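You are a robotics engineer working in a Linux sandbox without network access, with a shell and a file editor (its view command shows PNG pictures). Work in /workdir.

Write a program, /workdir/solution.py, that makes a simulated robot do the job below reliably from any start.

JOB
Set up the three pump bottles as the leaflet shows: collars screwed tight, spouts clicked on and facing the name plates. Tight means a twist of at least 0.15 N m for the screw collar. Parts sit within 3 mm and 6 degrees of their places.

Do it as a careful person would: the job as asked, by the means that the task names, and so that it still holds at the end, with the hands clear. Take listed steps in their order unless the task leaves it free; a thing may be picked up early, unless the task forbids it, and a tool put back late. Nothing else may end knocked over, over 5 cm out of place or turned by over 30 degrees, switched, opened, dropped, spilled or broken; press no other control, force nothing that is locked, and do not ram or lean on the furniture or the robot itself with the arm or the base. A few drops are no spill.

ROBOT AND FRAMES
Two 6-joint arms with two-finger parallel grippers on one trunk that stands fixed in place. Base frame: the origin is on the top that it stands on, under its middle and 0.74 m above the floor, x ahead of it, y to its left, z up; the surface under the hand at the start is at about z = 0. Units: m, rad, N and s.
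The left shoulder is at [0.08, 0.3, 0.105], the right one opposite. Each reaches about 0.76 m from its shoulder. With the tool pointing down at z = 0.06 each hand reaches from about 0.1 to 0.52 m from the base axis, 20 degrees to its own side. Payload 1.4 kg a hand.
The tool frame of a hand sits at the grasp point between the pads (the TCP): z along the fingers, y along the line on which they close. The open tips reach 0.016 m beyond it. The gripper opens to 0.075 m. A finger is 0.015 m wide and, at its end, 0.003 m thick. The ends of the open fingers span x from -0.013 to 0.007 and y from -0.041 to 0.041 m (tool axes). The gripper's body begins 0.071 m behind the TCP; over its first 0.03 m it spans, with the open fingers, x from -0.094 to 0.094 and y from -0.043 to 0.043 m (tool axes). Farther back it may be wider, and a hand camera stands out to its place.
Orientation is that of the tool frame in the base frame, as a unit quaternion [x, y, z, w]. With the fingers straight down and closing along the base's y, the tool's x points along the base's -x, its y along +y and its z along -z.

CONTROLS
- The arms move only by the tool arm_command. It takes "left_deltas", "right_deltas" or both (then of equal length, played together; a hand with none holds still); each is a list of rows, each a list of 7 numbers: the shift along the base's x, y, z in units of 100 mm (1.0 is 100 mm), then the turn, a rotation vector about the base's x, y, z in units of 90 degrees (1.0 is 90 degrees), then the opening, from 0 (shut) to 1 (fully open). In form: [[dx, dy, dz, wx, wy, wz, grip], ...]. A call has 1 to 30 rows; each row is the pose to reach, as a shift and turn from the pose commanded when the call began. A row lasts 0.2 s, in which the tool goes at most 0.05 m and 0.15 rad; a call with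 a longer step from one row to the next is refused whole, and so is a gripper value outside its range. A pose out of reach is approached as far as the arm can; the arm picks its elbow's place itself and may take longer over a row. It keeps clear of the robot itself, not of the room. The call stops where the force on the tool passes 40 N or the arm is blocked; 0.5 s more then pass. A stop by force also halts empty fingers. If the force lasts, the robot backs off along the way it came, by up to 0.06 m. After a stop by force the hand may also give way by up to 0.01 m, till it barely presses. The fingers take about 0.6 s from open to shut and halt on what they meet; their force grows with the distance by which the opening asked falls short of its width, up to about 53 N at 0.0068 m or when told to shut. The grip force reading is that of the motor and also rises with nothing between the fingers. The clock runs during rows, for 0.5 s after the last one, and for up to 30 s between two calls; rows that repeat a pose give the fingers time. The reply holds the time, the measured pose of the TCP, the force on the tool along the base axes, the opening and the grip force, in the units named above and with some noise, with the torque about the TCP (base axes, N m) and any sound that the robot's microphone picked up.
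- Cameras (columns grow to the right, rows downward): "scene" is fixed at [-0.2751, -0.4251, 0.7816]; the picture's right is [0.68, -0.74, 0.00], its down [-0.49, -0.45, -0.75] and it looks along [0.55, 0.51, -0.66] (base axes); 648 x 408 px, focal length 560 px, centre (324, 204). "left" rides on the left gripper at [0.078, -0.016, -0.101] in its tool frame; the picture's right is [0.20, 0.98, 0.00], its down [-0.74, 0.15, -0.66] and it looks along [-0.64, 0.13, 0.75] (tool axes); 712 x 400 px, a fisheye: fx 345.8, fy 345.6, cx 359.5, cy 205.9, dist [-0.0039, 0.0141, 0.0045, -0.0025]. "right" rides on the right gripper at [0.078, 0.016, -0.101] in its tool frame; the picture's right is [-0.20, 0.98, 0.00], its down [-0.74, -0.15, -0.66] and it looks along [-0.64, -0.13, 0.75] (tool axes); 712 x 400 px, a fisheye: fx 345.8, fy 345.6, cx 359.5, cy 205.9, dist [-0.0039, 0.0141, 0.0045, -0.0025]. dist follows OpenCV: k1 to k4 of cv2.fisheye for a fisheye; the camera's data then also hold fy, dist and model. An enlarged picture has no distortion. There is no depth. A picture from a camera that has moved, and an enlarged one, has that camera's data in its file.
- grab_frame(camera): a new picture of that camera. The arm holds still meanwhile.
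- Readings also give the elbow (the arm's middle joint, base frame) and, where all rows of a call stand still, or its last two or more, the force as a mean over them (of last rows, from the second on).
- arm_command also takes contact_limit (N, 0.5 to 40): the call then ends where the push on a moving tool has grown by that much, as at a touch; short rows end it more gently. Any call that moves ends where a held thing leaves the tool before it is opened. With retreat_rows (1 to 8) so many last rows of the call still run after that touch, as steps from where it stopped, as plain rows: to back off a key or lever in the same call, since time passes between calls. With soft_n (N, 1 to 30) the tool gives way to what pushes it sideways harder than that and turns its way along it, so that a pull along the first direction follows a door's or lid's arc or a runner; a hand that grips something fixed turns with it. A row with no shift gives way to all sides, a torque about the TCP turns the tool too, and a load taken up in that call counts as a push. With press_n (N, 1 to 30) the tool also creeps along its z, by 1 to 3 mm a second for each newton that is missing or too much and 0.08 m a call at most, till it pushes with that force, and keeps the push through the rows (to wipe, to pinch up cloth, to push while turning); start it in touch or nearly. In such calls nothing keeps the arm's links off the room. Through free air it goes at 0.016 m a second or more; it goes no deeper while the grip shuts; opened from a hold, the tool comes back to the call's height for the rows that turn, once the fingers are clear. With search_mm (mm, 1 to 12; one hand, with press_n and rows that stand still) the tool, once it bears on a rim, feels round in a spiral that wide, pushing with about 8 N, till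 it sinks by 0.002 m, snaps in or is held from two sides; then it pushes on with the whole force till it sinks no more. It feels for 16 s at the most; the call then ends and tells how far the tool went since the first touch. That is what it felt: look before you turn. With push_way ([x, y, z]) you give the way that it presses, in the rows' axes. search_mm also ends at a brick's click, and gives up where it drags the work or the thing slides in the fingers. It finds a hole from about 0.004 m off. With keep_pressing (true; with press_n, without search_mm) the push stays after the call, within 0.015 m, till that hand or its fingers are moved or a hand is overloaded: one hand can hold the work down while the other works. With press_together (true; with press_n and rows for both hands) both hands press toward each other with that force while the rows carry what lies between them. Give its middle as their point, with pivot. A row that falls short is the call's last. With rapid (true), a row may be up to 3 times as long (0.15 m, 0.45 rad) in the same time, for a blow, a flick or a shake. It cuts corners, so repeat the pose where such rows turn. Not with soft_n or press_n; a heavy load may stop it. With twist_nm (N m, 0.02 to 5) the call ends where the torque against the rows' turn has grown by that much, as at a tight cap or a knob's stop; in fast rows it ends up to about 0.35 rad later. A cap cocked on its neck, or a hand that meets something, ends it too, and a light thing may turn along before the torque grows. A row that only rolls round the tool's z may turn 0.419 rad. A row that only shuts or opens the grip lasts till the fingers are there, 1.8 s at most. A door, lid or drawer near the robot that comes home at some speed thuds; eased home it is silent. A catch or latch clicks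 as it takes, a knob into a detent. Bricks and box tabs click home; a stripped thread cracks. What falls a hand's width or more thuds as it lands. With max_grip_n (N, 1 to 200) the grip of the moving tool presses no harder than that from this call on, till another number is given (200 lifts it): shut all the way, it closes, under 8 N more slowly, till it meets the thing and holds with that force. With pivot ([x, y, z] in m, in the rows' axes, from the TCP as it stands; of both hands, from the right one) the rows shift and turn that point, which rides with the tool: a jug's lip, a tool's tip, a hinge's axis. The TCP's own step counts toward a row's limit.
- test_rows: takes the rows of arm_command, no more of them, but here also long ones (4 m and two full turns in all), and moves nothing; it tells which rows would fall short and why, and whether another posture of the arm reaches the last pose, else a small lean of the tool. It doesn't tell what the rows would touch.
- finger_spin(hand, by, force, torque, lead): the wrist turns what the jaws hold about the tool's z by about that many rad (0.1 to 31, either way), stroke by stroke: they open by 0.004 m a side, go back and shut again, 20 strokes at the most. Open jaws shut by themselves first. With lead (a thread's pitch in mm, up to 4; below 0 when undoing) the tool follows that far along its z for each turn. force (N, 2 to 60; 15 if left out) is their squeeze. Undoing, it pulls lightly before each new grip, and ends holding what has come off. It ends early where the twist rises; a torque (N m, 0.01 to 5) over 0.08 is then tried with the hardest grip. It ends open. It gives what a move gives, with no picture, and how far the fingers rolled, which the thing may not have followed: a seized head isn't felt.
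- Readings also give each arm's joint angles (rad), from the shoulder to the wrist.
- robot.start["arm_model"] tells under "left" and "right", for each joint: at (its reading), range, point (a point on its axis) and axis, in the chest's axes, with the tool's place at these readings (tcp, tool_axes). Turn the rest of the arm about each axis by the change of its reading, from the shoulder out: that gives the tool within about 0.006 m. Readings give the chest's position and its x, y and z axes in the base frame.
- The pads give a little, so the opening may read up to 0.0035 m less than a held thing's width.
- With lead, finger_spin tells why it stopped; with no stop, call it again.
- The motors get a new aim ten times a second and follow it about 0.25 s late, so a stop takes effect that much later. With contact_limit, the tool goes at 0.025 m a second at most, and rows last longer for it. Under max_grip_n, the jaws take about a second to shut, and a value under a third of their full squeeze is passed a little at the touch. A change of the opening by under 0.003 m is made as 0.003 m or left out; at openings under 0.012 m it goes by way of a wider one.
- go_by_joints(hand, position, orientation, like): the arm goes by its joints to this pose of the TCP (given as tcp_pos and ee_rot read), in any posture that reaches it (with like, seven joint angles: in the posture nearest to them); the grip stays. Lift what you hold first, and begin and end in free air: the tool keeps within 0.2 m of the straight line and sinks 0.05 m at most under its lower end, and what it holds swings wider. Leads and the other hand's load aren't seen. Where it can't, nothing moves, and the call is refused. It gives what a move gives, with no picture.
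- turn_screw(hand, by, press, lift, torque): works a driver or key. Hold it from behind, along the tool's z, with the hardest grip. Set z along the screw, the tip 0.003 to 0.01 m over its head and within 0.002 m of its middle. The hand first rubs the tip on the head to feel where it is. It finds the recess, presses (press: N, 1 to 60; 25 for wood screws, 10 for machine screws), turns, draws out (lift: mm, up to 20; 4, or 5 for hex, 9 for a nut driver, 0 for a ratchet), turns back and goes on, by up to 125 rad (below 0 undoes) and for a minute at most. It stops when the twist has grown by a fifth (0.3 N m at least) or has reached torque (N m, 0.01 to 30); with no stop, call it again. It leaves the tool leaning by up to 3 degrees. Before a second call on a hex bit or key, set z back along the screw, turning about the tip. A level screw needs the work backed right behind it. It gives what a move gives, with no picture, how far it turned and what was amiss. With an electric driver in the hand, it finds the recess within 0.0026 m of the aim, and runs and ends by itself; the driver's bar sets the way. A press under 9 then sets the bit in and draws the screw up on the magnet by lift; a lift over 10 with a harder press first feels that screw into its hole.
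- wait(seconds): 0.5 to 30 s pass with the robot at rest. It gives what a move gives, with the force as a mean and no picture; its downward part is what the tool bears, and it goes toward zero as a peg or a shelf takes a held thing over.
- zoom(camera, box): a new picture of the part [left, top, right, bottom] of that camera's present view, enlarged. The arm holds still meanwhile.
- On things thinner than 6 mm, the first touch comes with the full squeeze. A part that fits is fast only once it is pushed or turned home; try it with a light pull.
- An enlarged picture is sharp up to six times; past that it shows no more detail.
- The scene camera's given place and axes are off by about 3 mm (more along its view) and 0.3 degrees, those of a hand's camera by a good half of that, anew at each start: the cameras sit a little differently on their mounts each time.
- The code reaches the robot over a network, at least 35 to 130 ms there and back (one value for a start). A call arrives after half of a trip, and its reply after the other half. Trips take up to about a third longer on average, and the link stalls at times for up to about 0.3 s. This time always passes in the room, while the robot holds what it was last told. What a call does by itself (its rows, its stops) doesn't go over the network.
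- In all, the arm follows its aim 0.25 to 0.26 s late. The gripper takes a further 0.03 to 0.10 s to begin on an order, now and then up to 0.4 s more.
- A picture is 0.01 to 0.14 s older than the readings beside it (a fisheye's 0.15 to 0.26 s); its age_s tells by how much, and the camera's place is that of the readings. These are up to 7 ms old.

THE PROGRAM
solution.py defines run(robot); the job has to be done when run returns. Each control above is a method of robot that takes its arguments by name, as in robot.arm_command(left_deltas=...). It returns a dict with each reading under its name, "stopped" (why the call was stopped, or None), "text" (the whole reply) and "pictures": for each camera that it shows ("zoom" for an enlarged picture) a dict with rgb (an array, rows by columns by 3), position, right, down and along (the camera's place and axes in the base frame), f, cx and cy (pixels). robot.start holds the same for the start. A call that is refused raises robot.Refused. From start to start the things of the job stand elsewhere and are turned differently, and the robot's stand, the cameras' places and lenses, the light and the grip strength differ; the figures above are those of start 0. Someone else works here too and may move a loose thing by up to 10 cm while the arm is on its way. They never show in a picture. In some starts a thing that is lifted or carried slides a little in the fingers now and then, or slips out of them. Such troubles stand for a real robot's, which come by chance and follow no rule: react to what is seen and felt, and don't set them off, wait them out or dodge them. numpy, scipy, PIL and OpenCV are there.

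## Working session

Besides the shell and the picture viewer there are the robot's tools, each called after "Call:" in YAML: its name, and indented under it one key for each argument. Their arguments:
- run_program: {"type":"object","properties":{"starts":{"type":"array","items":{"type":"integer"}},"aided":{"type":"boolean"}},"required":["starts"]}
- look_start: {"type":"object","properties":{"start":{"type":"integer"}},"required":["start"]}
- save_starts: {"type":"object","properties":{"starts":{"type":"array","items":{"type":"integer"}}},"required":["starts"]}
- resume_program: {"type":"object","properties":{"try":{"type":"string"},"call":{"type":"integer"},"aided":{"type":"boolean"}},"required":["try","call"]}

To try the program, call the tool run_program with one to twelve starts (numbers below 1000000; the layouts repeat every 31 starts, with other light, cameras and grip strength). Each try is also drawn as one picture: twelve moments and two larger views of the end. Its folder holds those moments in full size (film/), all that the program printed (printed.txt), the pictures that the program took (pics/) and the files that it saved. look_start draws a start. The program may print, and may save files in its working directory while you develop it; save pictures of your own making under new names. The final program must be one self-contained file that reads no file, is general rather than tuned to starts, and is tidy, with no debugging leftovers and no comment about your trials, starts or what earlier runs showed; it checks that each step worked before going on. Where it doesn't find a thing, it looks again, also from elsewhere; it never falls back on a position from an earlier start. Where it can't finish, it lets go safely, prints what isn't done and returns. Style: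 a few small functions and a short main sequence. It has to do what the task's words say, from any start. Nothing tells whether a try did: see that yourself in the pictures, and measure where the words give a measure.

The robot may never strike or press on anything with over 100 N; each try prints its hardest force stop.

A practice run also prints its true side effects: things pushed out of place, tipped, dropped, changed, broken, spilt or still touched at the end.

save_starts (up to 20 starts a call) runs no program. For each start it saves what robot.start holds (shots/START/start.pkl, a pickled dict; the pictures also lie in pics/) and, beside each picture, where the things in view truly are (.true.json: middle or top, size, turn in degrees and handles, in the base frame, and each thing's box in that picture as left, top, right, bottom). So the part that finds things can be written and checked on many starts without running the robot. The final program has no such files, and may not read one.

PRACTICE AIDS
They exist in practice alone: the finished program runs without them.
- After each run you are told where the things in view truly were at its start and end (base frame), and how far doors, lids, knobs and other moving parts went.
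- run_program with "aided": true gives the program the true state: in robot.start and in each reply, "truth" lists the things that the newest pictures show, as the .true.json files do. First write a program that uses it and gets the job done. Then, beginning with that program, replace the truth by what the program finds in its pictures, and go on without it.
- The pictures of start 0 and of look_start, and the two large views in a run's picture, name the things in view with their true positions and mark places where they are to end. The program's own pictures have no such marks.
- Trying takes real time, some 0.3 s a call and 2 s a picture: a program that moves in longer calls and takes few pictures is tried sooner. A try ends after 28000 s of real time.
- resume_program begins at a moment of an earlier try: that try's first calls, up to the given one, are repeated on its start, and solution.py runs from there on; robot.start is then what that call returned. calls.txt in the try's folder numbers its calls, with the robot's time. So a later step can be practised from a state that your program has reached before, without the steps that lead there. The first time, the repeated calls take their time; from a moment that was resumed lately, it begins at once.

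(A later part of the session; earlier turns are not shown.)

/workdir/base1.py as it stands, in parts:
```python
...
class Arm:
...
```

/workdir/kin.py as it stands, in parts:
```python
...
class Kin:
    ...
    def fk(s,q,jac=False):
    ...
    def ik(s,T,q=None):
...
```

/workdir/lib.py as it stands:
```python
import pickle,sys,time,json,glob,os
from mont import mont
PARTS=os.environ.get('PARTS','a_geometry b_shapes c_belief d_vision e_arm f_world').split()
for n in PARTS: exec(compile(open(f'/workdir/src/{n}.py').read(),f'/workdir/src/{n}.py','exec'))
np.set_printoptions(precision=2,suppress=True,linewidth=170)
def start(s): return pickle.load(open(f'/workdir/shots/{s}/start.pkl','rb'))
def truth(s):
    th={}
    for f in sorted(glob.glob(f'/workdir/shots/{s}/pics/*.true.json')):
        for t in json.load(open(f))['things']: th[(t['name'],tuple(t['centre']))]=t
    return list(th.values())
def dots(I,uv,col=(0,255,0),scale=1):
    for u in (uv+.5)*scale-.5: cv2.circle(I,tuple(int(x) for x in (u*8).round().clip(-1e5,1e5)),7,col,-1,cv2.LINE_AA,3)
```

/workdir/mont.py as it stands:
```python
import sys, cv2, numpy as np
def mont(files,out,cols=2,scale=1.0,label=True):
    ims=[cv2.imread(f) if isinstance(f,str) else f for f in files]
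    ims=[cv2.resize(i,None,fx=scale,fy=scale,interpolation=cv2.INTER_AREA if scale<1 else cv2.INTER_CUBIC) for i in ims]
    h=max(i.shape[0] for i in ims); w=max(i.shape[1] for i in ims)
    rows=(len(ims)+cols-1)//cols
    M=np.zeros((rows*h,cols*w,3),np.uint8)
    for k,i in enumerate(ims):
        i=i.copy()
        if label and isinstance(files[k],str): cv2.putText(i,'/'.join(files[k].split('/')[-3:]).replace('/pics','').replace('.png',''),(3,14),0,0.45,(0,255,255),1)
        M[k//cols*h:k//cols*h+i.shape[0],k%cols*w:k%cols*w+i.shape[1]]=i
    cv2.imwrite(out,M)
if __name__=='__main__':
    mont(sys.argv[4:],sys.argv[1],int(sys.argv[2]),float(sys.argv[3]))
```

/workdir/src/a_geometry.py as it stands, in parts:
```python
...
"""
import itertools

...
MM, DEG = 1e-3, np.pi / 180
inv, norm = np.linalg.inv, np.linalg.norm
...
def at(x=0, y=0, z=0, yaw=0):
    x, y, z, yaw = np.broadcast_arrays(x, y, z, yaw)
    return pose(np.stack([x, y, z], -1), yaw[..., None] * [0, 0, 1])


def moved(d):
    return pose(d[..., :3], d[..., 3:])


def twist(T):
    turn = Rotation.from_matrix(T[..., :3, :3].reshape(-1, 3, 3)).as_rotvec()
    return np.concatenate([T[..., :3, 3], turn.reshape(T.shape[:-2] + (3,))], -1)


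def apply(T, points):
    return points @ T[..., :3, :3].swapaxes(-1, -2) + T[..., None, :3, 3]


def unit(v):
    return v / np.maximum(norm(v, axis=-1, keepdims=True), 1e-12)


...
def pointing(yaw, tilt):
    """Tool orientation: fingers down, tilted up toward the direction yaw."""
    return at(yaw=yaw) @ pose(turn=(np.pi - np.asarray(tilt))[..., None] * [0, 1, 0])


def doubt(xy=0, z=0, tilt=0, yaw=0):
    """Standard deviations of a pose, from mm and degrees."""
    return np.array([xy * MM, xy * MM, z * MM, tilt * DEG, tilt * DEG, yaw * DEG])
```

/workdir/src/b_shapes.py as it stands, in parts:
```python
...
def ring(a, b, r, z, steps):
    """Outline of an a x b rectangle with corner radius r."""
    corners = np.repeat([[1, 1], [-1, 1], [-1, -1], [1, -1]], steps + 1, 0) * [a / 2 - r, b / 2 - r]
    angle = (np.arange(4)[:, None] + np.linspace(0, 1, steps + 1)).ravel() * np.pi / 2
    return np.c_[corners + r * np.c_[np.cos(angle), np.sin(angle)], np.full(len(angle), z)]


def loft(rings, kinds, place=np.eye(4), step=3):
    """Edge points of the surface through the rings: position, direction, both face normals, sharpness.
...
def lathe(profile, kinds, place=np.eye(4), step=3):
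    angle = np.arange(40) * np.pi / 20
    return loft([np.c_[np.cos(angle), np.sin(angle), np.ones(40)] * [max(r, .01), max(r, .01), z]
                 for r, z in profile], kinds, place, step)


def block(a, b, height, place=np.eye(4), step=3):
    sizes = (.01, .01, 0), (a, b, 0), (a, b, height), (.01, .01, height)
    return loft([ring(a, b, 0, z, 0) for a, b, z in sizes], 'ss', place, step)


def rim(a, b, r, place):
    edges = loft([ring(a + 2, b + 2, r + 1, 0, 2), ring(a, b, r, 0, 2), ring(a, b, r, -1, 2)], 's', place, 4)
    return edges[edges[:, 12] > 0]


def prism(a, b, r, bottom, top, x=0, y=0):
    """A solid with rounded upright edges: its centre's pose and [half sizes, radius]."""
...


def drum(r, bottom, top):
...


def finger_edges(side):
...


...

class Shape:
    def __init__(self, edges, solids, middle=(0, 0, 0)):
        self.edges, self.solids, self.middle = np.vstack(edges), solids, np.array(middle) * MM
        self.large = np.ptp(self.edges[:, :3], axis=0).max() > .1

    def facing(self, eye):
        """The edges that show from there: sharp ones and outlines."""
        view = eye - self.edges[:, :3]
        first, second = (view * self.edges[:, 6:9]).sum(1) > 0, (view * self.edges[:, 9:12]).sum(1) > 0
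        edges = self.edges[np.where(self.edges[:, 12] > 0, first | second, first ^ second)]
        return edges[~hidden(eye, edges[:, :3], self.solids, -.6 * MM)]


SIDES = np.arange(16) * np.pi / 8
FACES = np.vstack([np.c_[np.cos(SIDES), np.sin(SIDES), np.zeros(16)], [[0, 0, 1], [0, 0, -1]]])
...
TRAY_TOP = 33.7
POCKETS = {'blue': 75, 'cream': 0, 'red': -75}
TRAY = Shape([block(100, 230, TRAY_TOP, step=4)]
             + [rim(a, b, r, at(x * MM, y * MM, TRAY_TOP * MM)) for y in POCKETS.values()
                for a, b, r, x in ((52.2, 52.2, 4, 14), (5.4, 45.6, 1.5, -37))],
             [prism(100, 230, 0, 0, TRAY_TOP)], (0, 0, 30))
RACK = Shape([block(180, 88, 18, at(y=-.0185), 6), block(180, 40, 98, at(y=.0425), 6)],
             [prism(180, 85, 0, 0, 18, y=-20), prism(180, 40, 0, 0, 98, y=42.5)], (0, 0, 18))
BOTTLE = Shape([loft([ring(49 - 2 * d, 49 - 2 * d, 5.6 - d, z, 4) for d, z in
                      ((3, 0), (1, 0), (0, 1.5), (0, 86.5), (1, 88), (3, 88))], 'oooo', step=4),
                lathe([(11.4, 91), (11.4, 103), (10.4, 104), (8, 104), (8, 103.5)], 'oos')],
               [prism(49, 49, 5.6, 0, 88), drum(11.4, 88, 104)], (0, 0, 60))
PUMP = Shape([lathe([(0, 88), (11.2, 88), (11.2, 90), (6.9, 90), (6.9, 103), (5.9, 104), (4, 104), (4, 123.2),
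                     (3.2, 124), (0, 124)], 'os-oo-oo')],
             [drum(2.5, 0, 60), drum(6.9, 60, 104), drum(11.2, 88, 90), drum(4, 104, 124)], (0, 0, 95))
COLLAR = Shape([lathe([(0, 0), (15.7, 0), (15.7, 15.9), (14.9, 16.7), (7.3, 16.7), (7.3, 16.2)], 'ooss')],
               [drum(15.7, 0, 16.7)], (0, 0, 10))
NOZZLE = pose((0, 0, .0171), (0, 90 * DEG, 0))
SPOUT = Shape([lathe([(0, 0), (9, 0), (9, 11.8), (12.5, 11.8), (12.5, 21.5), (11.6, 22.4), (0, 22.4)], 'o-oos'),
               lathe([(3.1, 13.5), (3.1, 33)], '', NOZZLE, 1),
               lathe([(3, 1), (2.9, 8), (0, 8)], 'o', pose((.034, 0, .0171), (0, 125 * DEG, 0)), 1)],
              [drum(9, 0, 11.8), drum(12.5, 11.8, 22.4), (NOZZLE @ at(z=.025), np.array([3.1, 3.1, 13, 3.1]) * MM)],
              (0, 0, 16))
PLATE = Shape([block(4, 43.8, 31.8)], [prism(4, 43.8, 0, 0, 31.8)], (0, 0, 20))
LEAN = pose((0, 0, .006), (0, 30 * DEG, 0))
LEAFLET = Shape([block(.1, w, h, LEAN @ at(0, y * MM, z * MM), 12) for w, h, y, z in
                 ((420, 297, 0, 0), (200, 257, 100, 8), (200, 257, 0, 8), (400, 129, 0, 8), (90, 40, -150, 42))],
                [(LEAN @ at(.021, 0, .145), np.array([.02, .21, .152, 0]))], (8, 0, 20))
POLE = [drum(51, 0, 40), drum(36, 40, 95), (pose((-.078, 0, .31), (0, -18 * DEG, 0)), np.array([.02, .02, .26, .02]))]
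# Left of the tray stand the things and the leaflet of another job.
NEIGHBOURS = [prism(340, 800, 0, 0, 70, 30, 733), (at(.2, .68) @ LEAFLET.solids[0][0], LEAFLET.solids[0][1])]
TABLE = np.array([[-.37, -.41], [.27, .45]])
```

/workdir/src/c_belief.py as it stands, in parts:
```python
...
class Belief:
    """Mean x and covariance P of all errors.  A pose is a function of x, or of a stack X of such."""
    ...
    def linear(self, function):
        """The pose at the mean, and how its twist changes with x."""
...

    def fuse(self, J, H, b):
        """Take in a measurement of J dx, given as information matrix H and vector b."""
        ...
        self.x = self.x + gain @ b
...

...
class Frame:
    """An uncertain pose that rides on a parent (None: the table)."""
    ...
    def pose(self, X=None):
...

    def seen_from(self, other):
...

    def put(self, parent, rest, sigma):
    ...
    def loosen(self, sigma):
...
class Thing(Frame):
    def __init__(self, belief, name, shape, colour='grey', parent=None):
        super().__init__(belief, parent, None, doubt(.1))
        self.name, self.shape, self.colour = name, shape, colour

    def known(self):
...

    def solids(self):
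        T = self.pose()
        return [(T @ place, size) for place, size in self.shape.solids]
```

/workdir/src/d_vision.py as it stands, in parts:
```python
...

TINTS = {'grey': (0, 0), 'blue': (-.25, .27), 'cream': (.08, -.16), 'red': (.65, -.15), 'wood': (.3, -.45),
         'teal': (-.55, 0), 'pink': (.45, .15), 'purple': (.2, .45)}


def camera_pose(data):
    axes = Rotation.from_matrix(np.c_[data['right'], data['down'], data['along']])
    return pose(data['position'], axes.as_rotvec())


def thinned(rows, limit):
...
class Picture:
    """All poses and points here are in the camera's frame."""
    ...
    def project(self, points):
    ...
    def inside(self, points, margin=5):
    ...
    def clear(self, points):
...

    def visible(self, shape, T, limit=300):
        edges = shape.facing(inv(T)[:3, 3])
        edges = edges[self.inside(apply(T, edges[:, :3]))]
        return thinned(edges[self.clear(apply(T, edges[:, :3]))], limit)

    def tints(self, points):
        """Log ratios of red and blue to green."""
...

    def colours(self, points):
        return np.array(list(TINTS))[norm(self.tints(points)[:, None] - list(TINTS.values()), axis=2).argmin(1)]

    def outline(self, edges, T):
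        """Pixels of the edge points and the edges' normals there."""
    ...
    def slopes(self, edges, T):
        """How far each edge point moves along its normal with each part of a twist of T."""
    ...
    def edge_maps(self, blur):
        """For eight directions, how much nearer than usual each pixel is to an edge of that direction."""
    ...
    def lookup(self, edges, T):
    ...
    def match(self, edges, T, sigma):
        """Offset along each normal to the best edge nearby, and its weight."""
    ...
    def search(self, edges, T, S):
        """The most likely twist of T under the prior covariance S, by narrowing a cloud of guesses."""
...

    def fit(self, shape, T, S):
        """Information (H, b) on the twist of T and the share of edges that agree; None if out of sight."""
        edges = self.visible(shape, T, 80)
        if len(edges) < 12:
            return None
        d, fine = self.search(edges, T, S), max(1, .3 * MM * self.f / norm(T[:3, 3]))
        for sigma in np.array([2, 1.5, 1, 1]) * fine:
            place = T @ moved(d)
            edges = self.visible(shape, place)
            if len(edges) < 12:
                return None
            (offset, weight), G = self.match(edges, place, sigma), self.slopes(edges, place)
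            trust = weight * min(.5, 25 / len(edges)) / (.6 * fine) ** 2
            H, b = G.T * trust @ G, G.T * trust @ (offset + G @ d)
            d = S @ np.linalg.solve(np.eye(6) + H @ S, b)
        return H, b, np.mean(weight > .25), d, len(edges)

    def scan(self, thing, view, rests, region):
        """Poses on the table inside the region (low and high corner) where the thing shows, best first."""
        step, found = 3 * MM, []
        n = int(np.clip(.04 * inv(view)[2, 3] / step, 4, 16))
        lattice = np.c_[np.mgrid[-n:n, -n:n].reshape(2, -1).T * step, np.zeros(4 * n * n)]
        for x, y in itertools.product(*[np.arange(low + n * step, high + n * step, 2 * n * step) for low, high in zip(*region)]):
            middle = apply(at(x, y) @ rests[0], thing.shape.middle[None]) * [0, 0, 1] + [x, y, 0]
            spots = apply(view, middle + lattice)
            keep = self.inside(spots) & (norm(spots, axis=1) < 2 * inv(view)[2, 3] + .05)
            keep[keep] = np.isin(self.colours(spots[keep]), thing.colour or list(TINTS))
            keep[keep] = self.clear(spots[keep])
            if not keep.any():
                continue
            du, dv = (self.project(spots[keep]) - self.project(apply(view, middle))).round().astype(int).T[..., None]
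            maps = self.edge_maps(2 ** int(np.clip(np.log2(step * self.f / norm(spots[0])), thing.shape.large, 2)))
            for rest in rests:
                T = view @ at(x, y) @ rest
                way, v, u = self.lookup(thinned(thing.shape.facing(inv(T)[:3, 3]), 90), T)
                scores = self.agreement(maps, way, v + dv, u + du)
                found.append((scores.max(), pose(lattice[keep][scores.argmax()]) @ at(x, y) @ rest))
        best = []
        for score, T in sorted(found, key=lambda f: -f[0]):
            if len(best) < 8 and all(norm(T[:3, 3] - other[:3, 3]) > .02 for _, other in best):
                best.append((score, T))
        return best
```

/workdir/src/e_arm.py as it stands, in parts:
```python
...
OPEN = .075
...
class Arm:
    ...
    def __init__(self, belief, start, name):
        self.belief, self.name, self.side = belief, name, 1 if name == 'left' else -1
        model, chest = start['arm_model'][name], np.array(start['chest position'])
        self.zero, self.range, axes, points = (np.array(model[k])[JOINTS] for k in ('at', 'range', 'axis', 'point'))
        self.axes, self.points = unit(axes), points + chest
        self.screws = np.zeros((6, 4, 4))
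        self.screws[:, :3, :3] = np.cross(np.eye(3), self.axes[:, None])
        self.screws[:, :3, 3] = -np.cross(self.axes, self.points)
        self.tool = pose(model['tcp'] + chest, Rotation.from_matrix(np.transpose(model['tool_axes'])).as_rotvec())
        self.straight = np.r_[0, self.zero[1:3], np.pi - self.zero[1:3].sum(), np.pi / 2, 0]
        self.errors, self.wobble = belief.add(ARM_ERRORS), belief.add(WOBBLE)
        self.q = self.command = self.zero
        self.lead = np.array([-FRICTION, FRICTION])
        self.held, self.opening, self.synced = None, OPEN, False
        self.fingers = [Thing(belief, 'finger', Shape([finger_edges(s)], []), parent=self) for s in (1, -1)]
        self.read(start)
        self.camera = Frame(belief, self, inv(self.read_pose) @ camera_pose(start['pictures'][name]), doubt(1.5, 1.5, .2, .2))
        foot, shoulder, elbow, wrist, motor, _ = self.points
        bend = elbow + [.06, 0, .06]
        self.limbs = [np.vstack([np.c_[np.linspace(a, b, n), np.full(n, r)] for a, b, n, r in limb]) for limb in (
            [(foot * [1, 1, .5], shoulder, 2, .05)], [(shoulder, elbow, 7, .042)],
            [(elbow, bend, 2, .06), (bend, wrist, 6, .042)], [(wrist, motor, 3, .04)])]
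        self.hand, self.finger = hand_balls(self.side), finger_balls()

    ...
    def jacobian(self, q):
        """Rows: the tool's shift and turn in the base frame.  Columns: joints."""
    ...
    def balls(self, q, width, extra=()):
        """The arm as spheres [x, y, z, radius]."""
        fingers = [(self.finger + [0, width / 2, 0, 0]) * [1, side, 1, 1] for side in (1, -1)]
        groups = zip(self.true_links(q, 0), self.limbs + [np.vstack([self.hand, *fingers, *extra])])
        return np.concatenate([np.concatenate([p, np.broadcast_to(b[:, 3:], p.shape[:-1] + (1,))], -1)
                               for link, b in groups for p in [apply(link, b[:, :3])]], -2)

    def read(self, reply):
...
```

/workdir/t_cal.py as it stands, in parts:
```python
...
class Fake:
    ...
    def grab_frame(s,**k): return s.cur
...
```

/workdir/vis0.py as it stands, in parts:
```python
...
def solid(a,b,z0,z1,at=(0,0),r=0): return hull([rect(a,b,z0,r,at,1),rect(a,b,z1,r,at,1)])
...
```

View /tmp/m.png

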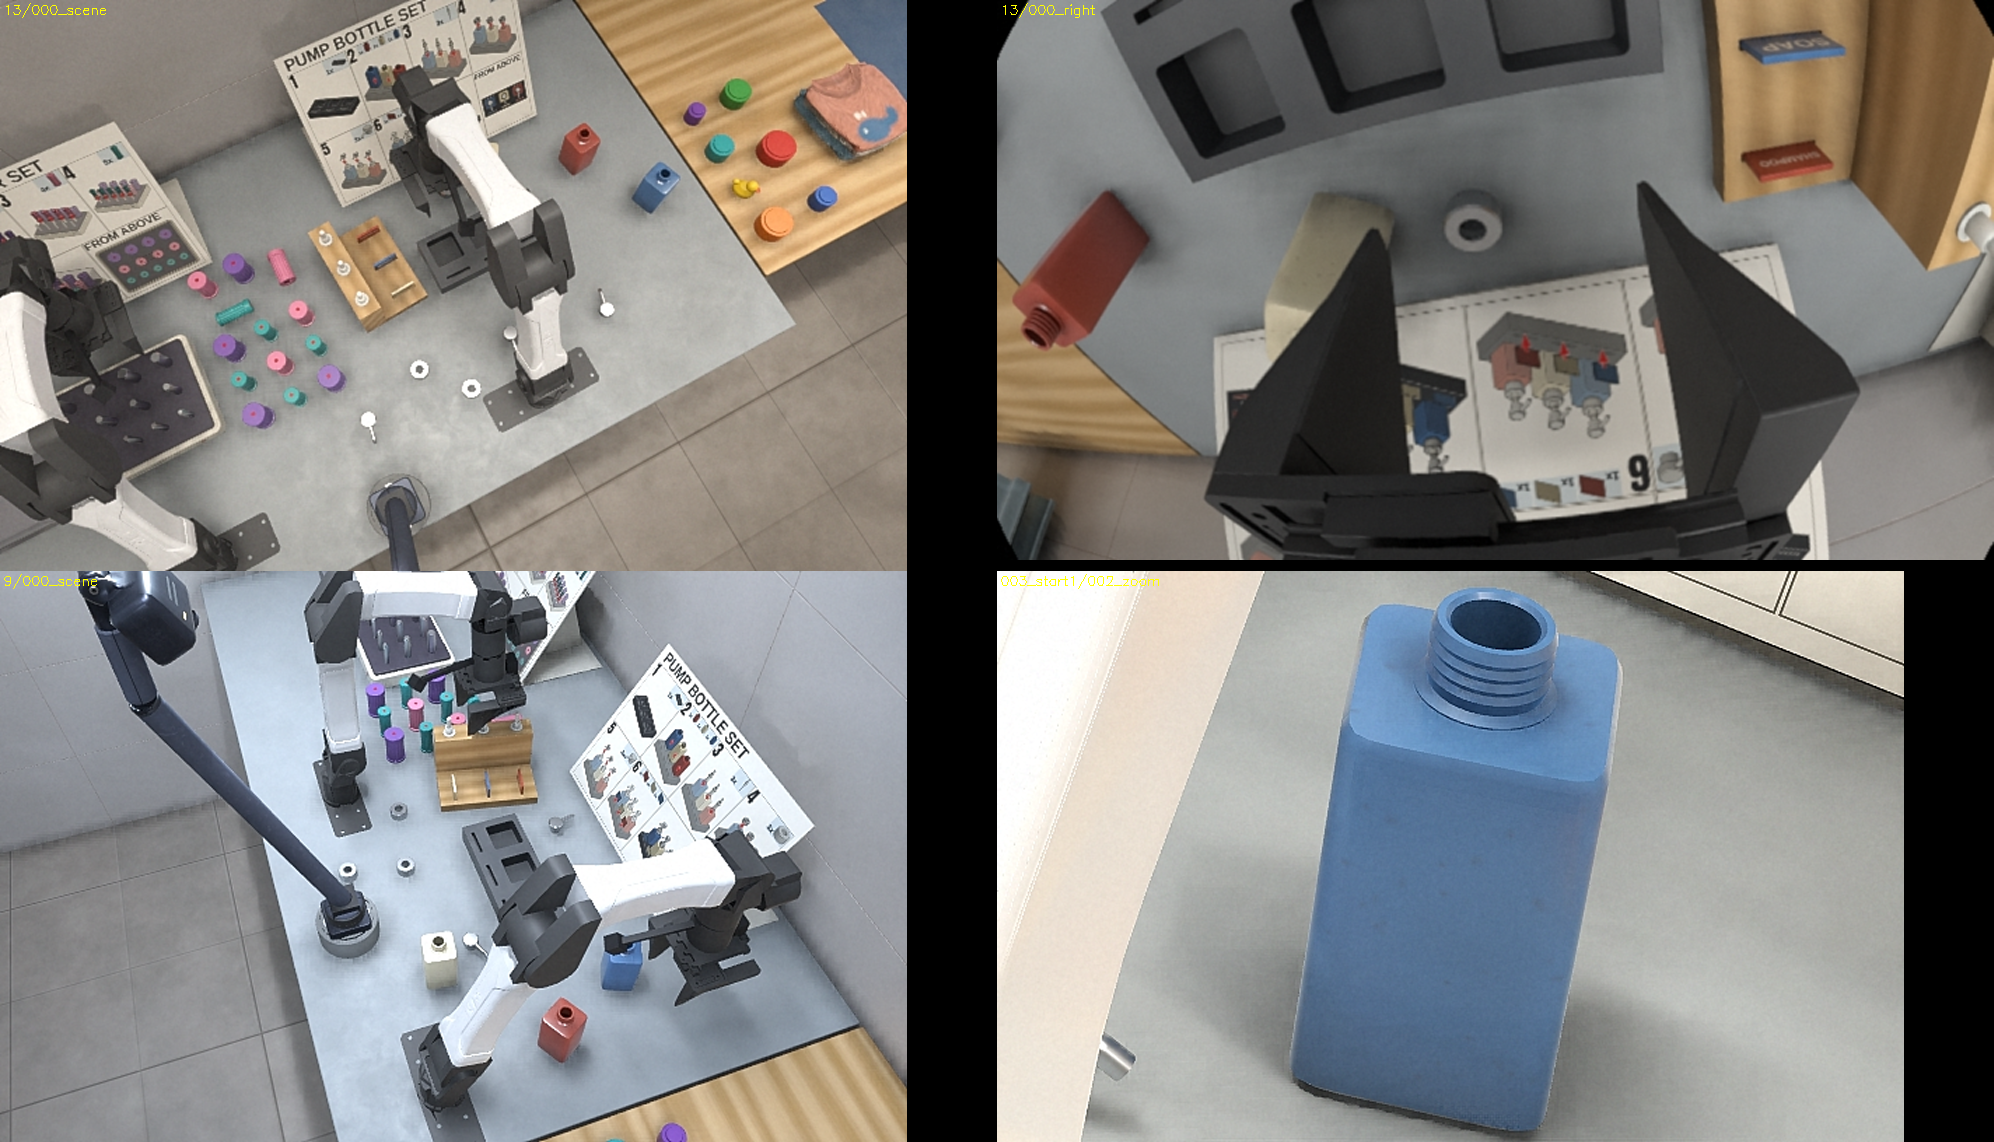

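```bash
cd /workdir && cat > t_k.py <<'EOF'
from lib import *
for run in ('004_start7','004_start5','005_start7'):
    L=pickle.load(open(f'runs/{run}/log.pkl','rb')); st=L[0]['r']; B=Belief(); A={h:Arm(B,st,h) for h in('left','right')}
    D={'left':[],'right':[]}
    for e in L[1:]:
        r=e['r']
        if 'cmd' in e and not r.get('stopped'):
            a=A[e['hand']]; a.read(r); lag=a.ik(e['cmd'])-a.q
            w=np.r_[r[a.name+'_ft_force'],r[a.name+'_ft_torque']]
            D[a.name].append((lag,-a.jacobian(a.q).T@w))
    for h,d in D.items():
        if len(d)<10: continue
        lag,tau=map(np.array,zip(*d))
        print(run,h,len(d),[ (np.polyfit(lag[:,j],tau[:,j],1).round(2).tolist(),round(np.corrcoef(lag[:,j],tau[:,j])[0,1],2)) for j in range(6)])
for a in A.values():
    print(a.name,a.range.T,a.zero,a.axes,a.points,sep='\n'); print(twist(a.fk(np.array([-1,-.3,1.7,1.2,np.pi/2,0]))))
EOF
python3 t_k.py; tail -n 60 runs/005_start7/printed.txt | cut -c1-400
```

```text
side (np.float64(4.545559727207046), array([ 0.43063307, -0.06273474,  2.01692316,  0.20177359,  0.22929669,
        0.50580905]))
front (np.float64(3.0668607944226225), array([0.42127033, 0.30810294, 1.63177238, 1.41662499, 0.25087415,
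       0.90124019]))
tip None
1 0.0747 0.1
0.8 0.0598 0.0
0.6 0.045 0.1
0.4 0.0298 0.0
0.2 0.0149 0.0
0 0.0 45.0
time: 48.3
left_tcp_pos: [0.1982, 0.0975, 0.0183]
left_ee_rot: [0.486, 0.872, -0.029, 0.046]
left_ft_force: [-0.3, -1.4, 1.6]
left_ft_torque: [0.04, -0.05, -0.04]
left_grip_width: 0.0
left_gripper_force: 44.1
left_joint angles: [0.972, 0.056, 0.0, 2.192, 0.785, 1.56, -0.044]
left_elbow: [0.079, 0.2709, 0.3689]
right_tcp_pos: [0.2028, -0.5547, 0.219]
right_ee_rot: [0.466, 0.849, -0.122, 0.217]
right_ft_force: [-0.5, 0.5, -0.5]
right_ft_torque: [-0.02, 0.02, 0.0]
right_grip_width: 0.075
right_gripper_force: 0.1
right_joint angles: [-1.066, -0.164, 0.0, 1.63, 1.171, 1.545, -0.054]
right_elbow: [0.049, -0.2801, 0.366]
left joints allow a turn about the tool's z of: [2.094, -2.269]
chest position: [-0.0, -0.0001, 0.1049]
chest axes: [[1.0, 0.0, 0.0], [0.0, 1.0, 0.0], [0.0, 0.0, 1.0]]
stopped in row 8 (left hand): the force on the tool changed by as much as was asked; the commanded pose now lies on the row's line, as far along as the tool got
[0.1982, 0.0977, 0.0182] [-1.1, 0.6, 1.0]
[0.1982, 0.0977, 0.0182] [-0.6, 0.5, 0.9]
time: 53.3
left_tcp_pos: [0.1985, 0.0974, 0.0173]
left_ee_rot: [0.485, 0.873, -0.028, 0.046]
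left_ft_force: [-1.0, -1.4, 13.5]
left_mean force: [-0.51, -0.88, 10.25]
left_ft_torque: [0.3, 0.14, -0.08]
left_grip_width: 0.0
left_gripper_force: 44.8
left_joint angles: [0.972, 0.058, 0.0, 2.196, 0.782, 1.562, -0.04]
left_elbow: [0.08, 0.271, 0.369]
right_tcp_pos: [0.2028, -0.5547, 0.219]
right_ee_rot: [0.466, 0.849, -0.122, 0.217]
right_ft_force: [-0.5, 0.3, 0.2]
right_mean force: [0.18, 0.16, -0.18]
right_ft_torque: [0.02, -0.01, -0.03]
right_grip_width: 0.075
right_gripper_force: 0.0
right_joint angles: [-1.066, -0.164, 0.0, 1.63, 1.171, 1.545, -0.054]
right_elbow: [0.049, -0.2801, 0.366]
left joints allow a turn about the tool's z of: [2.094, -2.269]
chest position: [-0.0, -0.0001, 0.1049]
chest axes: [[1.0, 0.0, 0.0001], [0.0, 1.0, 0.0001], [-0.0001, -0.0001, 1.0]]
[0.1985, 0.0974, 0.0173] [-1.1, -1.2, 13.1]
[0.2002, 0.0959, 0.0436] [0.5, -0.6, -2.6]
{'stopped': None, 'text': 'left hand would fall short: row 1 (row 1: joint 4 at its end (1 is at the shoulder); short by 0.24 m and 0.0 rad; no clear posture reaches the last pose from here)', 'left hand would fall short': 'row 1 (row 1: joint 4 at its end (1 is at the shoulder); short by 0.24 m and 0.0 rad; no clear posture reaches the last pose from here)', 'truth': [{'name': 'blue square bottleTraceback (most recent call last):
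  File "/workdir/t_k.py", line 8, in <module>
    a=A[e['hand']]; a.read(r); lag=a.ik(e['cmd'])-a.q
                    ~~~~~~^^^
  File "/workdir/src/e_arm.py", line 117, in read
    self.read_pose = pose(reply[self.name + '_tcp_pos'], Rotation.from_quat(reply[self.name + '_ee_rot']).as_rotvec())
                          ~~~~~^^^^^^^^^^^^^^^^^^^^^^^^
KeyError: 'left_tcp_pos'
```

```bash
cd /workdir && sed -i "s/if 'cmd' in e and not r.get('stopped'):/if 'cmd' in e and not r.get('stopped') and 'left_tcp_pos' in r:/" t_k.py && python3 t_k.py
```

```text
004_start7 left 61 [([55.08, -0.07], np.float64(0.79)), ([-31.39, -0.18], np.float64(-0.54)), ([111.33, -0.19], np.float64(0.89)), ([-34.72, -0.24], np.float64(-0.41)), ([4.84, -0.01], np.float64(0.29)), ([5.74, 0.06], np.float64(0.4))]
004_start7 right 60 [([46.33, -0.07], np.float64(0.69)), ([-52.99, -0.3], np.float64(-0.79)), ([119.97, -0.38], np.float64(0.93)), ([-58.29, -0.54], np.float64(-0.59)), ([2.42, 0.02], np.float64(0.14)), ([3.64, 0.04], np.float64(0.21))]
004_start5 left 61 [([49.31, -0.04], np.float64(0.76)), ([-28.51, -0.36], np.float64(-0.48)), ([117.02, -0.0], np.float64(0.88)), ([-50.12, -0.08], np.float64(-0.46)), ([6.71, -0.02], np.float64(0.36)), ([3.79, 0.03], np.float64(0.27))]
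004_start5 right 60 [([48.54, -0.09], np.float64(0.68)), ([-44.77, -0.26], np.float64(-0.71)), ([137.66, -0.22], np.float64(0.94)), ([-59.69, -0.49], np.float64(-0.58)), ([3.77, 0.0], np.float64(0.23)), ([3.96, 0.04], np.float64(0.18))]
005_start7 left 15 [([94.69, -0.4], np.float64(0.49)), ([43.37, 0.2], np.float64(0.9)), ([57.95, 0.31], np.float64(0.87)), ([-12.74, 0.07], np.float64(-0.5)), ([-3.84, -0.03], np.float64(-0.29)), ([9.7, 0.06], np.float64(0.47))]
left
[[-2.58 -1.54  0.03 -1.54  0.03 -2.06]
 [ 3.02  2.06  3.05  1.54  3.11  2.06]]
[0.01 0.43 1.36 1.35 1.56 0.02]
[[ 0.    0.   -1.  ]
 [ 0.01  1.    0.  ]
 [ 0.01  1.    0.  ]
 [ 0.01  1.    0.  ]
 [ 1.   -0.01  0.  ]
 [ 0.    0.01  1.  ]]
[[0.06 0.3  0.06]
 [0.08 0.3  0.1 ]
 [0.19 0.3  0.34]
 [0.44 0.3  0.35]
 [0.48 0.3  0.28]
 [0.44 0.3  0.24]]
[ 0.2   0.52  0.23 -1.27  2.32  0.35]
right
[[-2.58 -1.54  0.03 -1.54  0.03 -2.06]
 [ 3.02  2.06  3.05  1.54  3.11  2.06]]
[0.01 0.44 1.29 1.43 1.56 0.01]
[[ 0.    0.    1.  ]
 [-0.01  1.    0.  ]
 [-0.01  1.    0.  ]
 [-0.01  1.    0.  ]
 [-1.   -0.01  0.01]
 [-0.01  0.01 -1.  ]]
[[ 0.06 -0.3   0.06]
 [ 0.08 -0.3   0.1 ]
 [ 0.19 -0.3   0.34]
 [ 0.44 -0.3   0.36]
 [ 0.48 -0.3   0.29]
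 [ 0.44 -0.3   0.25]]
[ 0.2  -0.52  0.23  1.27  2.32 -0.35]
```

```bash
cd /workdir && python3 - <<'EOF'
import re
p='src/b_shapes.py'; s=open(p).read()
s=s.replace('''class Shape:
    def __init__(self, edges, solids, middle=(0, 0, 0)):
        self.edges, self.solids, self.middle = np.vstack(edges), solids, np.array(middle) * MM
        self.large = np.ptp(self.edges[:, :3], axis=0).max() > .1
''','''def gaps(balls, solids):
    """How far each sphere [x, y, z, radius] is from the nearest solid."""
    gap, centres = np.ones(balls.shape[:-1]), balls[..., :3].reshape(-1, 3)
    for place, (a, b, c, r) in solids:
        x, y, z = abs(place[:3, :3].T @ (centres - place[:3, 3]).T) - np.c_[[a - r, b - r, c]]
        flat = np.hypot(np.maximum(x, 0), np.maximum(y, 0)) + np.minimum(np.maximum(x, y), 0) - r
        distance = np.hypot(np.maximum(flat, 0), np.maximum(z, 0)) + np.minimum(np.maximum(flat, z), 0)
        gap = np.minimum(gap, distance.reshape(gap.shape) - balls[..., 3])
    return gap


class Shape:
    """Edges for the cameras, solids for the planner, and the yaws (degrees) to try when searching."""

    def __init__(self, edges, solids, middle=(0, 0, 0), yaws=(0,)):
        self.edges, self.solids, self.middle = np.vstack(edges), solids, np.array(middle) * MM
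        self.radius = norm(self.edges[:, :3] - self.middle, axis=1).max()
        self.rests = at(yaw=np.array(yaws) * DEG)
        self.balls = np.vstack([self.filled(*solid) for solid in solids] + [np.zeros((0, 4))])

    @staticmethod
    def filled(place, size):
        r = max(size[:3].min(), size[:3].max() / 6)
        spans = [np.linspace(r - half, half - r, int(half / r + .7)) if half > 1.3 * r else [0] for half in size[:3]]
        centres = apply(place, np.array(list(itertools.product(*spans))))
        return np.c_[centres, np.full(len(centres), r)]
''')
s=s.replace('''SIDES = np.arange(16)''','''class Part(Shape):
    """A shape that is handled: the grip is at a height over its foot, that deep beyond the TCP."""

    def __init__(self, *shape, height, depth, width, force, sides, symmetric):
        super().__init__(*shape)
        self.width, self.force, self.symmetric = width * MM, force, symmetric
        self.centre, self.turns = at(z=height * MM), at(yaw=np.array(sides if symmetric else [0]) * DEG)
        self.grasps = self.centre @ pointing(np.array(sides) * DEG, TILTS[:, None]) @ at(z=-depth * MM)


TILTS = np.array([-45, -30, -15, 0, 10, 20, 30, 40, 50, 60, 75, 90]) * DEG
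SIDES = np.arange(16)''')
s=s[:s.index('TRAY = Shape')]+'''TRAY = Shape([block(100, 230, TRAY_TOP, step=4)]
             + [rim(a, b, r, at(x * MM, y * MM, TRAY_TOP * MM)) for y in POCKETS.values()
                for a, b, r, x in ((52.2, 52.2, 4, 14), (5.4, 45.6, 1.5, -37))],
             [prism(100, 230, 0, 0, TRAY_TOP)], (0, 0, 30), range(-9, 10, 3))
RACK = Shape([block(180, 88, 18, at(y=-.0185), 6), block(180, 40, 98, at(y=.0425), 6)],
             [prism(180, 85, 0, 0, 18, y=-20), prism(180, 40, 0, 0, 98, y=42.5)], (0, 0, 18), range(-30, 31, 3))
BOTTLE = Part([loft([ring(49 - 2 * d, 49 - 2 * d, 5.6 - d, z, 4) for d, z in
                     ((3, 0), (1, 0), (0, 1.5), (0, 86.5), (1, 88), (3, 88))], 'oooo', step=4),
               lathe([(11.4, 91), (11.4, 103), (10.4, 104), (8, 104), (8, 103.5)], 'oos')],
              [prism(49, 49, 5.6, 0, 88), drum(11.4, 88, 104)], (0, 0, 60), range(0, 90, 10),
              height=72, depth=0, width=49, force=25, sides=range(0, 360, 90), symmetric=True)
PUMP = Part([lathe([(0, 88), (11.2, 88), (11.2, 90), (6.9, 90), (6.9, 103), (5.9, 104), (4, 104), (4, 123.2),
                    (3.2, 124), (0, 124)], 'os-oo-oo')],
            [drum(2.5, 0, 60), drum(6.9, 60, 104), drum(11.2, 88, 90), drum(4, 104, 124)], (0, 0, 95),
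            height=100.5, depth=10, width=13.8, force=20, sides=range(0, 360, 15), symmetric=True)
COLLAR = Part([lathe([(0, 0), (15.7, 0), (15.7, 15.9), (14.9, 16.7), (7.3, 16.7), (7.3, 16.2)], 'ooss')],
              [drum(15.7, 0, 16.7)], (0, 0, 10),
              height=11, depth=10, width=31.4, force=25, sides=range(0, 360, 15), symmetric=True)
NOZZLE = pose((0, 0, .0171), (0, 90 * DEG, 0))
SPOUT = Part([lathe([(0, 0), (9, 0), (9, 11.8), (12.5, 11.8), (12.5, 21.5), (11.6, 22.4), (0, 22.4)], 'o-oos'),
              lathe([(3.1, 13.5), (3.1, 33)], '', NOZZLE, 1),
              lathe([(3, 1), (2.9, 8), (0, 8)], 'o', pose((.034, 0, .0171), (0, 125 * DEG, 0)), 1)],
             [drum(9, 0, 11.8), drum(12.5, 11.8, 22.4), (NOZZLE @ at(z=.025), np.array([3.1, 3.1, 13, 3.1]) * MM)],
             (0, 0, 16), range(0, 360, 10), height=16, depth=10, width=25, force=40,
             sides=(-30, -15, 0, 15, 30, 150, 165, 180, 195, 210), symmetric=False)
PLATE = Part([block(4, 43.8, 31.8)], [prism(4, 43.8, 0, 0, 31.8)], (0, 0, 20),
             height=25, depth=10, width=43.8, force=15, sides=(0, 180), symmetric=False)
LEAN = pose((0, 0, .006), (0, 30 * DEG, 0))
LEAFLET = Shape([block(.1, w, h, LEAN @ at(0, y * MM, z * MM), 12) for w, h, y, z in
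                 ((420, 297, 0, 0), (200, 257, 100, 8), (200, 257, 0, 8), (400, 129, 0, 8), (90, 40, -150, 42))],
                [(LEAN @ at(.021, 0, .145), np.array([.02, .21, .152, 0]))], (8, 0, 20), np.arange(-6, 7, 1.5))
'''+s[s.index('POLE = '):]
open(p,'w').write(s)

p='src/d_vision.py'; s=open(p).read()
s=s.replace('''TINTS = {'grey': (0, 0), 'blue': (-.25, .27), 'cream': (.08, -.16), 'red': (.65, -.15), 'wood': (.3, -.45),
         'teal': (-.55, 0), 'pink': (.45, .15), 'purple': (.2, .45)}

''','')
s=s.replace('''    def colours(self, points):
        return np.array(list(TINTS))[norm(self.tints(points)[:, None] - list(TINTS.values()), axis=2).argmin(1)]

''','')
s=s.replace("MM)\n\n    def visible","MM)\n\n    def sees(self, points):\n        shown = self.inside(points)\n        shown[shown] = self.clear(points[shown])\n        return shown\n\n    def visible")
s=s.replace('''        edges = edges[self.inside(apply(T, edges[:, :3]))]
        return thinned(edges[self.clear(apply(T, edges[:, :3]))], limit)
''','''        shown = self.sees(apply(T, edges[:, :3]))
        return thinned(edges[shown], limit), shown.mean()
''')
s=s[:s.index('    def fit(self')]+'''    def fit(self, shape, T, S):
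        """Fit the shape near T, whose twist has the covariance S.  None if it is out of sight."""
        edges, _ = self.visible(shape, T, 80)
        if len(edges) < 12:
            return None
        d, fine = self.search(edges, T, S), max(1, .3 * MM * self.f / norm(T[:3, 3]))
        for sigma in np.array([2, 1.5, 1, 1]) * fine:
            place = T @ moved(d)
            edges, shown = self.visible(shape, place)
            if len(edges) < 12:
                return None
            (offset, weight), G = self.match(edges, place, sigma), self.slopes(edges, place)
            trust = weight * min(.5, 25 / len(edges)) / (.6 * fine) ** 2
            H, b = G.T * trust @ G, G.T * trust @ (offset + G @ d)
            d = S @ np.linalg.solve(np.eye(6) + H @ S, b)
        return Fit(H, b, d, np.mean(weight > .25), shown)

    def scan(self, shape, view, region):
        """Poses on the table inside the region (low and high corner) where the shape may be, best first."""
        step, found, height = 3 * MM, [], inv(view)[2, 3]
        n = int(np.clip(.04 * height / step, 4, 14))
        lattice = np.c_[np.mgrid[-n:n, -n:n].reshape(2, -1).T * step, np.zeros(4 * n * n)]
        for x, y in itertools.product(*[np.arange(low + n * step, high + n * step, 2 * n * step) for low, high in zip(*region)]):
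            middle = np.array([[x, y, shape.middle[2]]])
            spots = apply(view, middle + lattice)
            keep = self.sees(spots) & (norm(spots, axis=1) < 2 * height + .05)
            if not keep.any():
                continue
            du, dv = (self.project(spots[keep]) - self.project(apply(view, middle))).round().astype(int).T[..., None]
            maps = self.edge_maps(2 ** int(np.clip(np.log2(step * self.f / norm(spots[0])), shape.radius > .06, 2)))
            for rest in shape.rests:
                T = view @ at(x, y) @ rest
                way, v, u = self.lookup(thinned(shape.facing(inv(T)[:3, 3]), 90), T)
                scores = self.agreement(maps, way, v + dv, u + du)
                found.append((scores.max(), pose(lattice[keep][scores.argmax()]) @ at(x, y) @ rest))
        best = []
        for score, T in sorted(found, key=lambda f: -f[0]):
            if len(best) < 10 and score > .05 and all(norm(T[:3, 3] - other[:3, 3]) > .02 for other in best):
                best.append(T)
        return best


'''
s=s.replace('''def camera_pose''','''# Information matrix and vector, the twist found, the share of edges that agree, and the share in view.
Fit = collections.namedtuple('Fit', 'H b twist agreement shown')


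def camera_pose''').replace('pictures\n\n\n#','pictures\n\n#')
open(p,'w').write(s)
p='src/a_geometry.py'; s=open(p).read()
s=s.replace('import itertools','import collections\nimport itertools')
open(p,'w').write(s)
p='src/c_belief.py'; s=open(p).read()
s=s.replace('''    def __init__(self, belief, name, shape, colour='grey', parent=None):
        super().__init__(belief, parent, None, doubt(.1))
        self.name, self.shape, self.colour = name, shape, colour
''','''    def __init__(self, belief, name, shape, parent=None):
        super().__init__(belief, parent, None, doubt(.1))
        self.name, self.shape, self.tints = name, shape, []
''')
s=s.replace('''    def solids(self):
        T = self.pose()
''','''    def middle(self):
        return apply(self.pose(), self.shape.middle[None])[0]

    def solids(self):
        T = self.pose()
''')
open(p,'w').write(s)
EOF
cat > src/f_world.py <<'EOF'
# ---------------------------------------------------------------- what is where

TINTS = {'blue': (-.25, .27), 'cream': (.08, -.16), 'red': (.65, -.15)}
ON_TABLE, LOOSE = doubt(8, .05, .05, 5), doubt(3, 1, .3, 4)


class Trouble(Exception):
    """A step did not work."""


class World:
    def __init__(self, robot):
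        self.robot, self.belief, self.rng = robot, Belief(), np.random.default_rng(0)
        self.arms = [Arm(self.belief, robot.start, name) for name in ('left', 'right')]
        self.scene = Frame(self.belief, None, camera_pose(robot.start['pictures']['scene']), doubt(3, 5, .3, .3))
        self.lenses = {name: Picture(data) for name, data in robot.start['pictures'].items()}
        self.tray, self.rack, self.leaflet = self.things = [
            Thing(self.belief, name, shape) for name, shape in (('tray', TRAY), ('rack', RACK), ('leaflet', LEAFLET))]
        self.bottles, self.pumps, self.collars, self.spouts, self.plates = kinds = [
            [Thing(self.belief, name, shape) for _ in POCKETS] for name, shape in
            (('bottle', BOTTLE), ('pump', PUMP), ('collar', COLLAR), ('spout', SPOUT), ('name plate', PLATE))]
        self.things += sum(kinds, [])
        for x, pump, plate in zip((-.062, 0, .062), self.pumps, self.plates):
            pump.put(self.rack, at(x, .0424, .010), doubt(.7, .3, .5, 0))
            plate.put(self.rack, at(x, -.0297, .008), doubt(.6, .3, 1.5, 1))

    def known(self):
        return [thing for thing in self.things if thing.known()]

    def lost(self):
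        return [thing for thing in self.things if thing.rest is None]

    def solids(self, *without):
        solids = POLE + [solid for thing in self.known() if thing not in without for solid in thing.solids()]
        return solids + [(self.tray.pose() @ place, size) for place, size in NEIGHBOURS * self.tray.known()]

    def region(self):
        """Low and high corner of the table's part where the things of the job may be."""
        return TABLE + self.tray.pose()[:2, 3] if self.tray.known() else np.array([[.05, -.55], [.55, .45]])

    def shoot(self, arm=None, point=None, radius=.05):
        """A picture from an arm's camera or the scene's, enlarged around a point if one is given."""
        name, camera = (arm.name, arm.camera) if arm else ('scene', self.scene)
        lens = self.lenses[name]
        if point is None:
            data = self.robot.grab_frame(camera=name)['pictures'][name]
        else:
            spot = apply(inv(camera.pose()), point[None])
            half = np.clip(radius * lens.f / norm(spot), 60 if arm else 34, 195) * np.array([1 if arm else 1.588, 1])
            centre = lens.project(spot)[0].clip(half, lens.size - half)
            data = self.robot.zoom(camera=name, box=np.r_[centre - half, centre + half].tolist())['pictures']['zoom']
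        picture = Picture(data)
        aim = inv((arm.read_pose if arm else np.eye(4)) @ camera.rest) @ camera_pose(data)
        picture.arm, picture.pose = arm, lambda X=None: camera.pose(X) @ aim
        self.block_view(picture)
        table = apply(inv(picture.pose()), lattice(self.region(), .015))
        table = table[picture.sees(table)]
        if point is None and len(table) > 300:
            lens.white = np.median(picture.tints(table), 0)
        picture.white = lens.white
        return picture

    def block_view(self, picture, thing=None):
        """Tell the picture what may hide the thing."""
        view = inv(picture.pose())
        picture.solids = [(view @ place, size) for place, size in self.solids(thing)]
        balls = np.vstack([arm.balls(arm.q, arm.width) for arm in self.arms if thing not in arm.fingers])
        balls[:, :3] = apply(view, balls[:, :3])
        picture.balls = balls[norm(balls[:, :3], axis=1) > balls[:, 3] + .03]

    def measure(self, picture, thing, slack=np.zeros(6)):
        """Fit the thing and take that in if it agrees.  True, False, or None where too little of it shows."""
        if not picture.inside(apply(thing.seen_from(picture)(), thing.shape.edges[::7, :3])).any():
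            return None
        T, J = self.belief.linear(thing.seen_from(picture))
        self.block_view(picture, thing)
        fit = picture.fit(thing.shape, T, J @ self.belief.P @ J.T + np.diag(slack ** 2))
        self.note(picture, thing, T, J, slack, fit)
        if fit is None or fit.agreement < (.65 if slack.any() else .5):
            return False if fit and fit.shown > .4 else None
        thing.loosen(slack)
        self.belief.fuse(J, fit.H, fit.b)
        if fit.shown > .4 and np.any(picture.white) and thing.shape in (BOTTLE, PLATE):
            thing.tints.append(np.median(picture.tints(apply(thing.seen_from(picture)(), thing.shape.balls[:, :3])), 0))
        return True

    def note(self, *a):
        pass

    def look(self, arm=None, point=None, radius=.05):
        """Refine everything from a new picture, which keeps for each thing whether it was there."""
        picture = self.shoot(arm, point, radius)
        things = (arm.fingers if arm else []) + [thing for thing in self.known() if thing is not self.leaflet]
        picture.found = {thing: self.measure(picture, thing) for thing in things}
        return picture

    def candidates(self, picture, shape, region):
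        """Free places where the picture shows the shape, as (agreement, pose), best first."""
        self.block_view(picture)
        view, ranked = inv(picture.pose()), []
        for T in picture.scan(shape, view, region):
            fit = picture.fit(shape, view @ T, np.diag(LOOSE ** 2))
            if fit and fit.shown > .4 and (shape is LEAFLET or gaps(placed(T, shape.balls), self.solids()).min() > -.008):
                ranked.append((fit.agreement, T @ moved(fit.twist * [1, 1, 0, 0, 0, 1])))
        return sorted(ranked, key=lambda candidate: -candidate[0])

    def identify(self, arm, point):
        """Take an enlarged picture of the place and see which of the lost parts is there."""
        picture, best = self.shoot(arm, point, .06), (.7, None, None)
        for thing in {thing.shape: thing for thing in self.lost() if isinstance(thing.shape, Part)}.values():
            for agreement, T in self.candidates(picture, thing.shape, point[:2] + [[-.02], [.02]])[:1]:
                best = (agreement, T, thing) if agreement > best[0] else best
        if best[2]:
            best[2].put(None, best[1], ON_TABLE)
            self.measure(picture, best[2])

    def discover(self, picture):
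        """Search the picture for all that is lost."""
        for shape in TRAY, RACK, LEAFLET, BOTTLE, COLLAR, SPOUT:
            if not any(thing.shape is shape for thing in self.lost()) or not (shape is TRAY or self.tray.known()):
                continue
            region = self.tray.pose()[:2, 3] + [[.12, -.15], [.26, .15]] if shape is LEAFLET else self.region()
            for agreement, T in self.candidates(picture, shape, region):
                wanted = [thing for thing in self.lost() if thing.shape is shape]
                if not wanted or agreement < .5:
                    break
                if not isinstance(shape, Part):
                    wanted[0].put(None, T, ON_TABLE)
                    self.measure(picture, wanted[0])
                elif gaps(placed(T, shape.balls), self.solids()).min() > -.008:
                    self.identify(picture.arm, apply(T, shape.middle[None])[0])

    @staticmethod
    def by_colour(things):
        """The three things in the order of the pockets."""
        return min(itertools.permutations(things), key=lambda order: sum(
            norm(np.median(thing.tints, 0) - TINTS[colour]) ** 2 for colour, thing in zip(POCKETS, order) if thing.tints))


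EOF
python3 - <<'EOF'
p='/workdir/src/a_geometry.py'; s=open(p).read()
s=s.replace('''def unit(v):''','''def placed(T, balls):
    centres = apply(T, balls[:, :3])
    return np.concatenate([centres, np.broadcast_to(balls[:, 3:], centres.shape[:-1] + (1,))], -1)


def lattice(region, step, z=0):
    return np.array(list(itertools.product(*[np.arange(low, high, step) for low, high in zip(*region)], [z])))


def unit(v):''')
open(p,'w').write(s)
p='/workdir/src/d_vision.py'; s=open(p).read()
s=s.replace("        lattice = np.c_[np.mgrid[-n:n, -n:n].reshape(2, -1).T * step, np.zeros(4 * n * n)]\n","        tile = lattice([[-n, -n], [n, n]], 1) * step\n")
s=s.replace("for x, y in itertools.product(*[np.arange(low + n * step, high + n * step, 2 * n * step) for low, high in zip(*region)]):","for x, y, _ in lattice(region + n * step, 2 * n * step):")
s=s.replace("middle + lattice","middle + tile").replace("pose(lattice[keep]","pose(tile[keep]")
open(p,'w').write(s)
p='/workdir/src/e_arm.py'; s=open(p).read()
s=s.replace('''        return np.concatenate([np.concatenate([p, np.broadcast_to(b[:, 3:], p.shape[:-1] + (1,))], -1)
                               for link, b in groups for p in [apply(link, b[:, :3])]], -2)
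''','''        return np.concatenate([placed(link, balls) for link, balls in groups], -2)
''')
s=s.replace("self.held, self.opening, self.synced = None, OPEN, False","self.held, self.opening = None, OPEN")
s=s.replace("Shape([finger_edges(s)], []), parent=self)","Shape([finger_edges(s)], []), self)")
open(p,'w').write(s)
EOF
```

```text
(no output)
```

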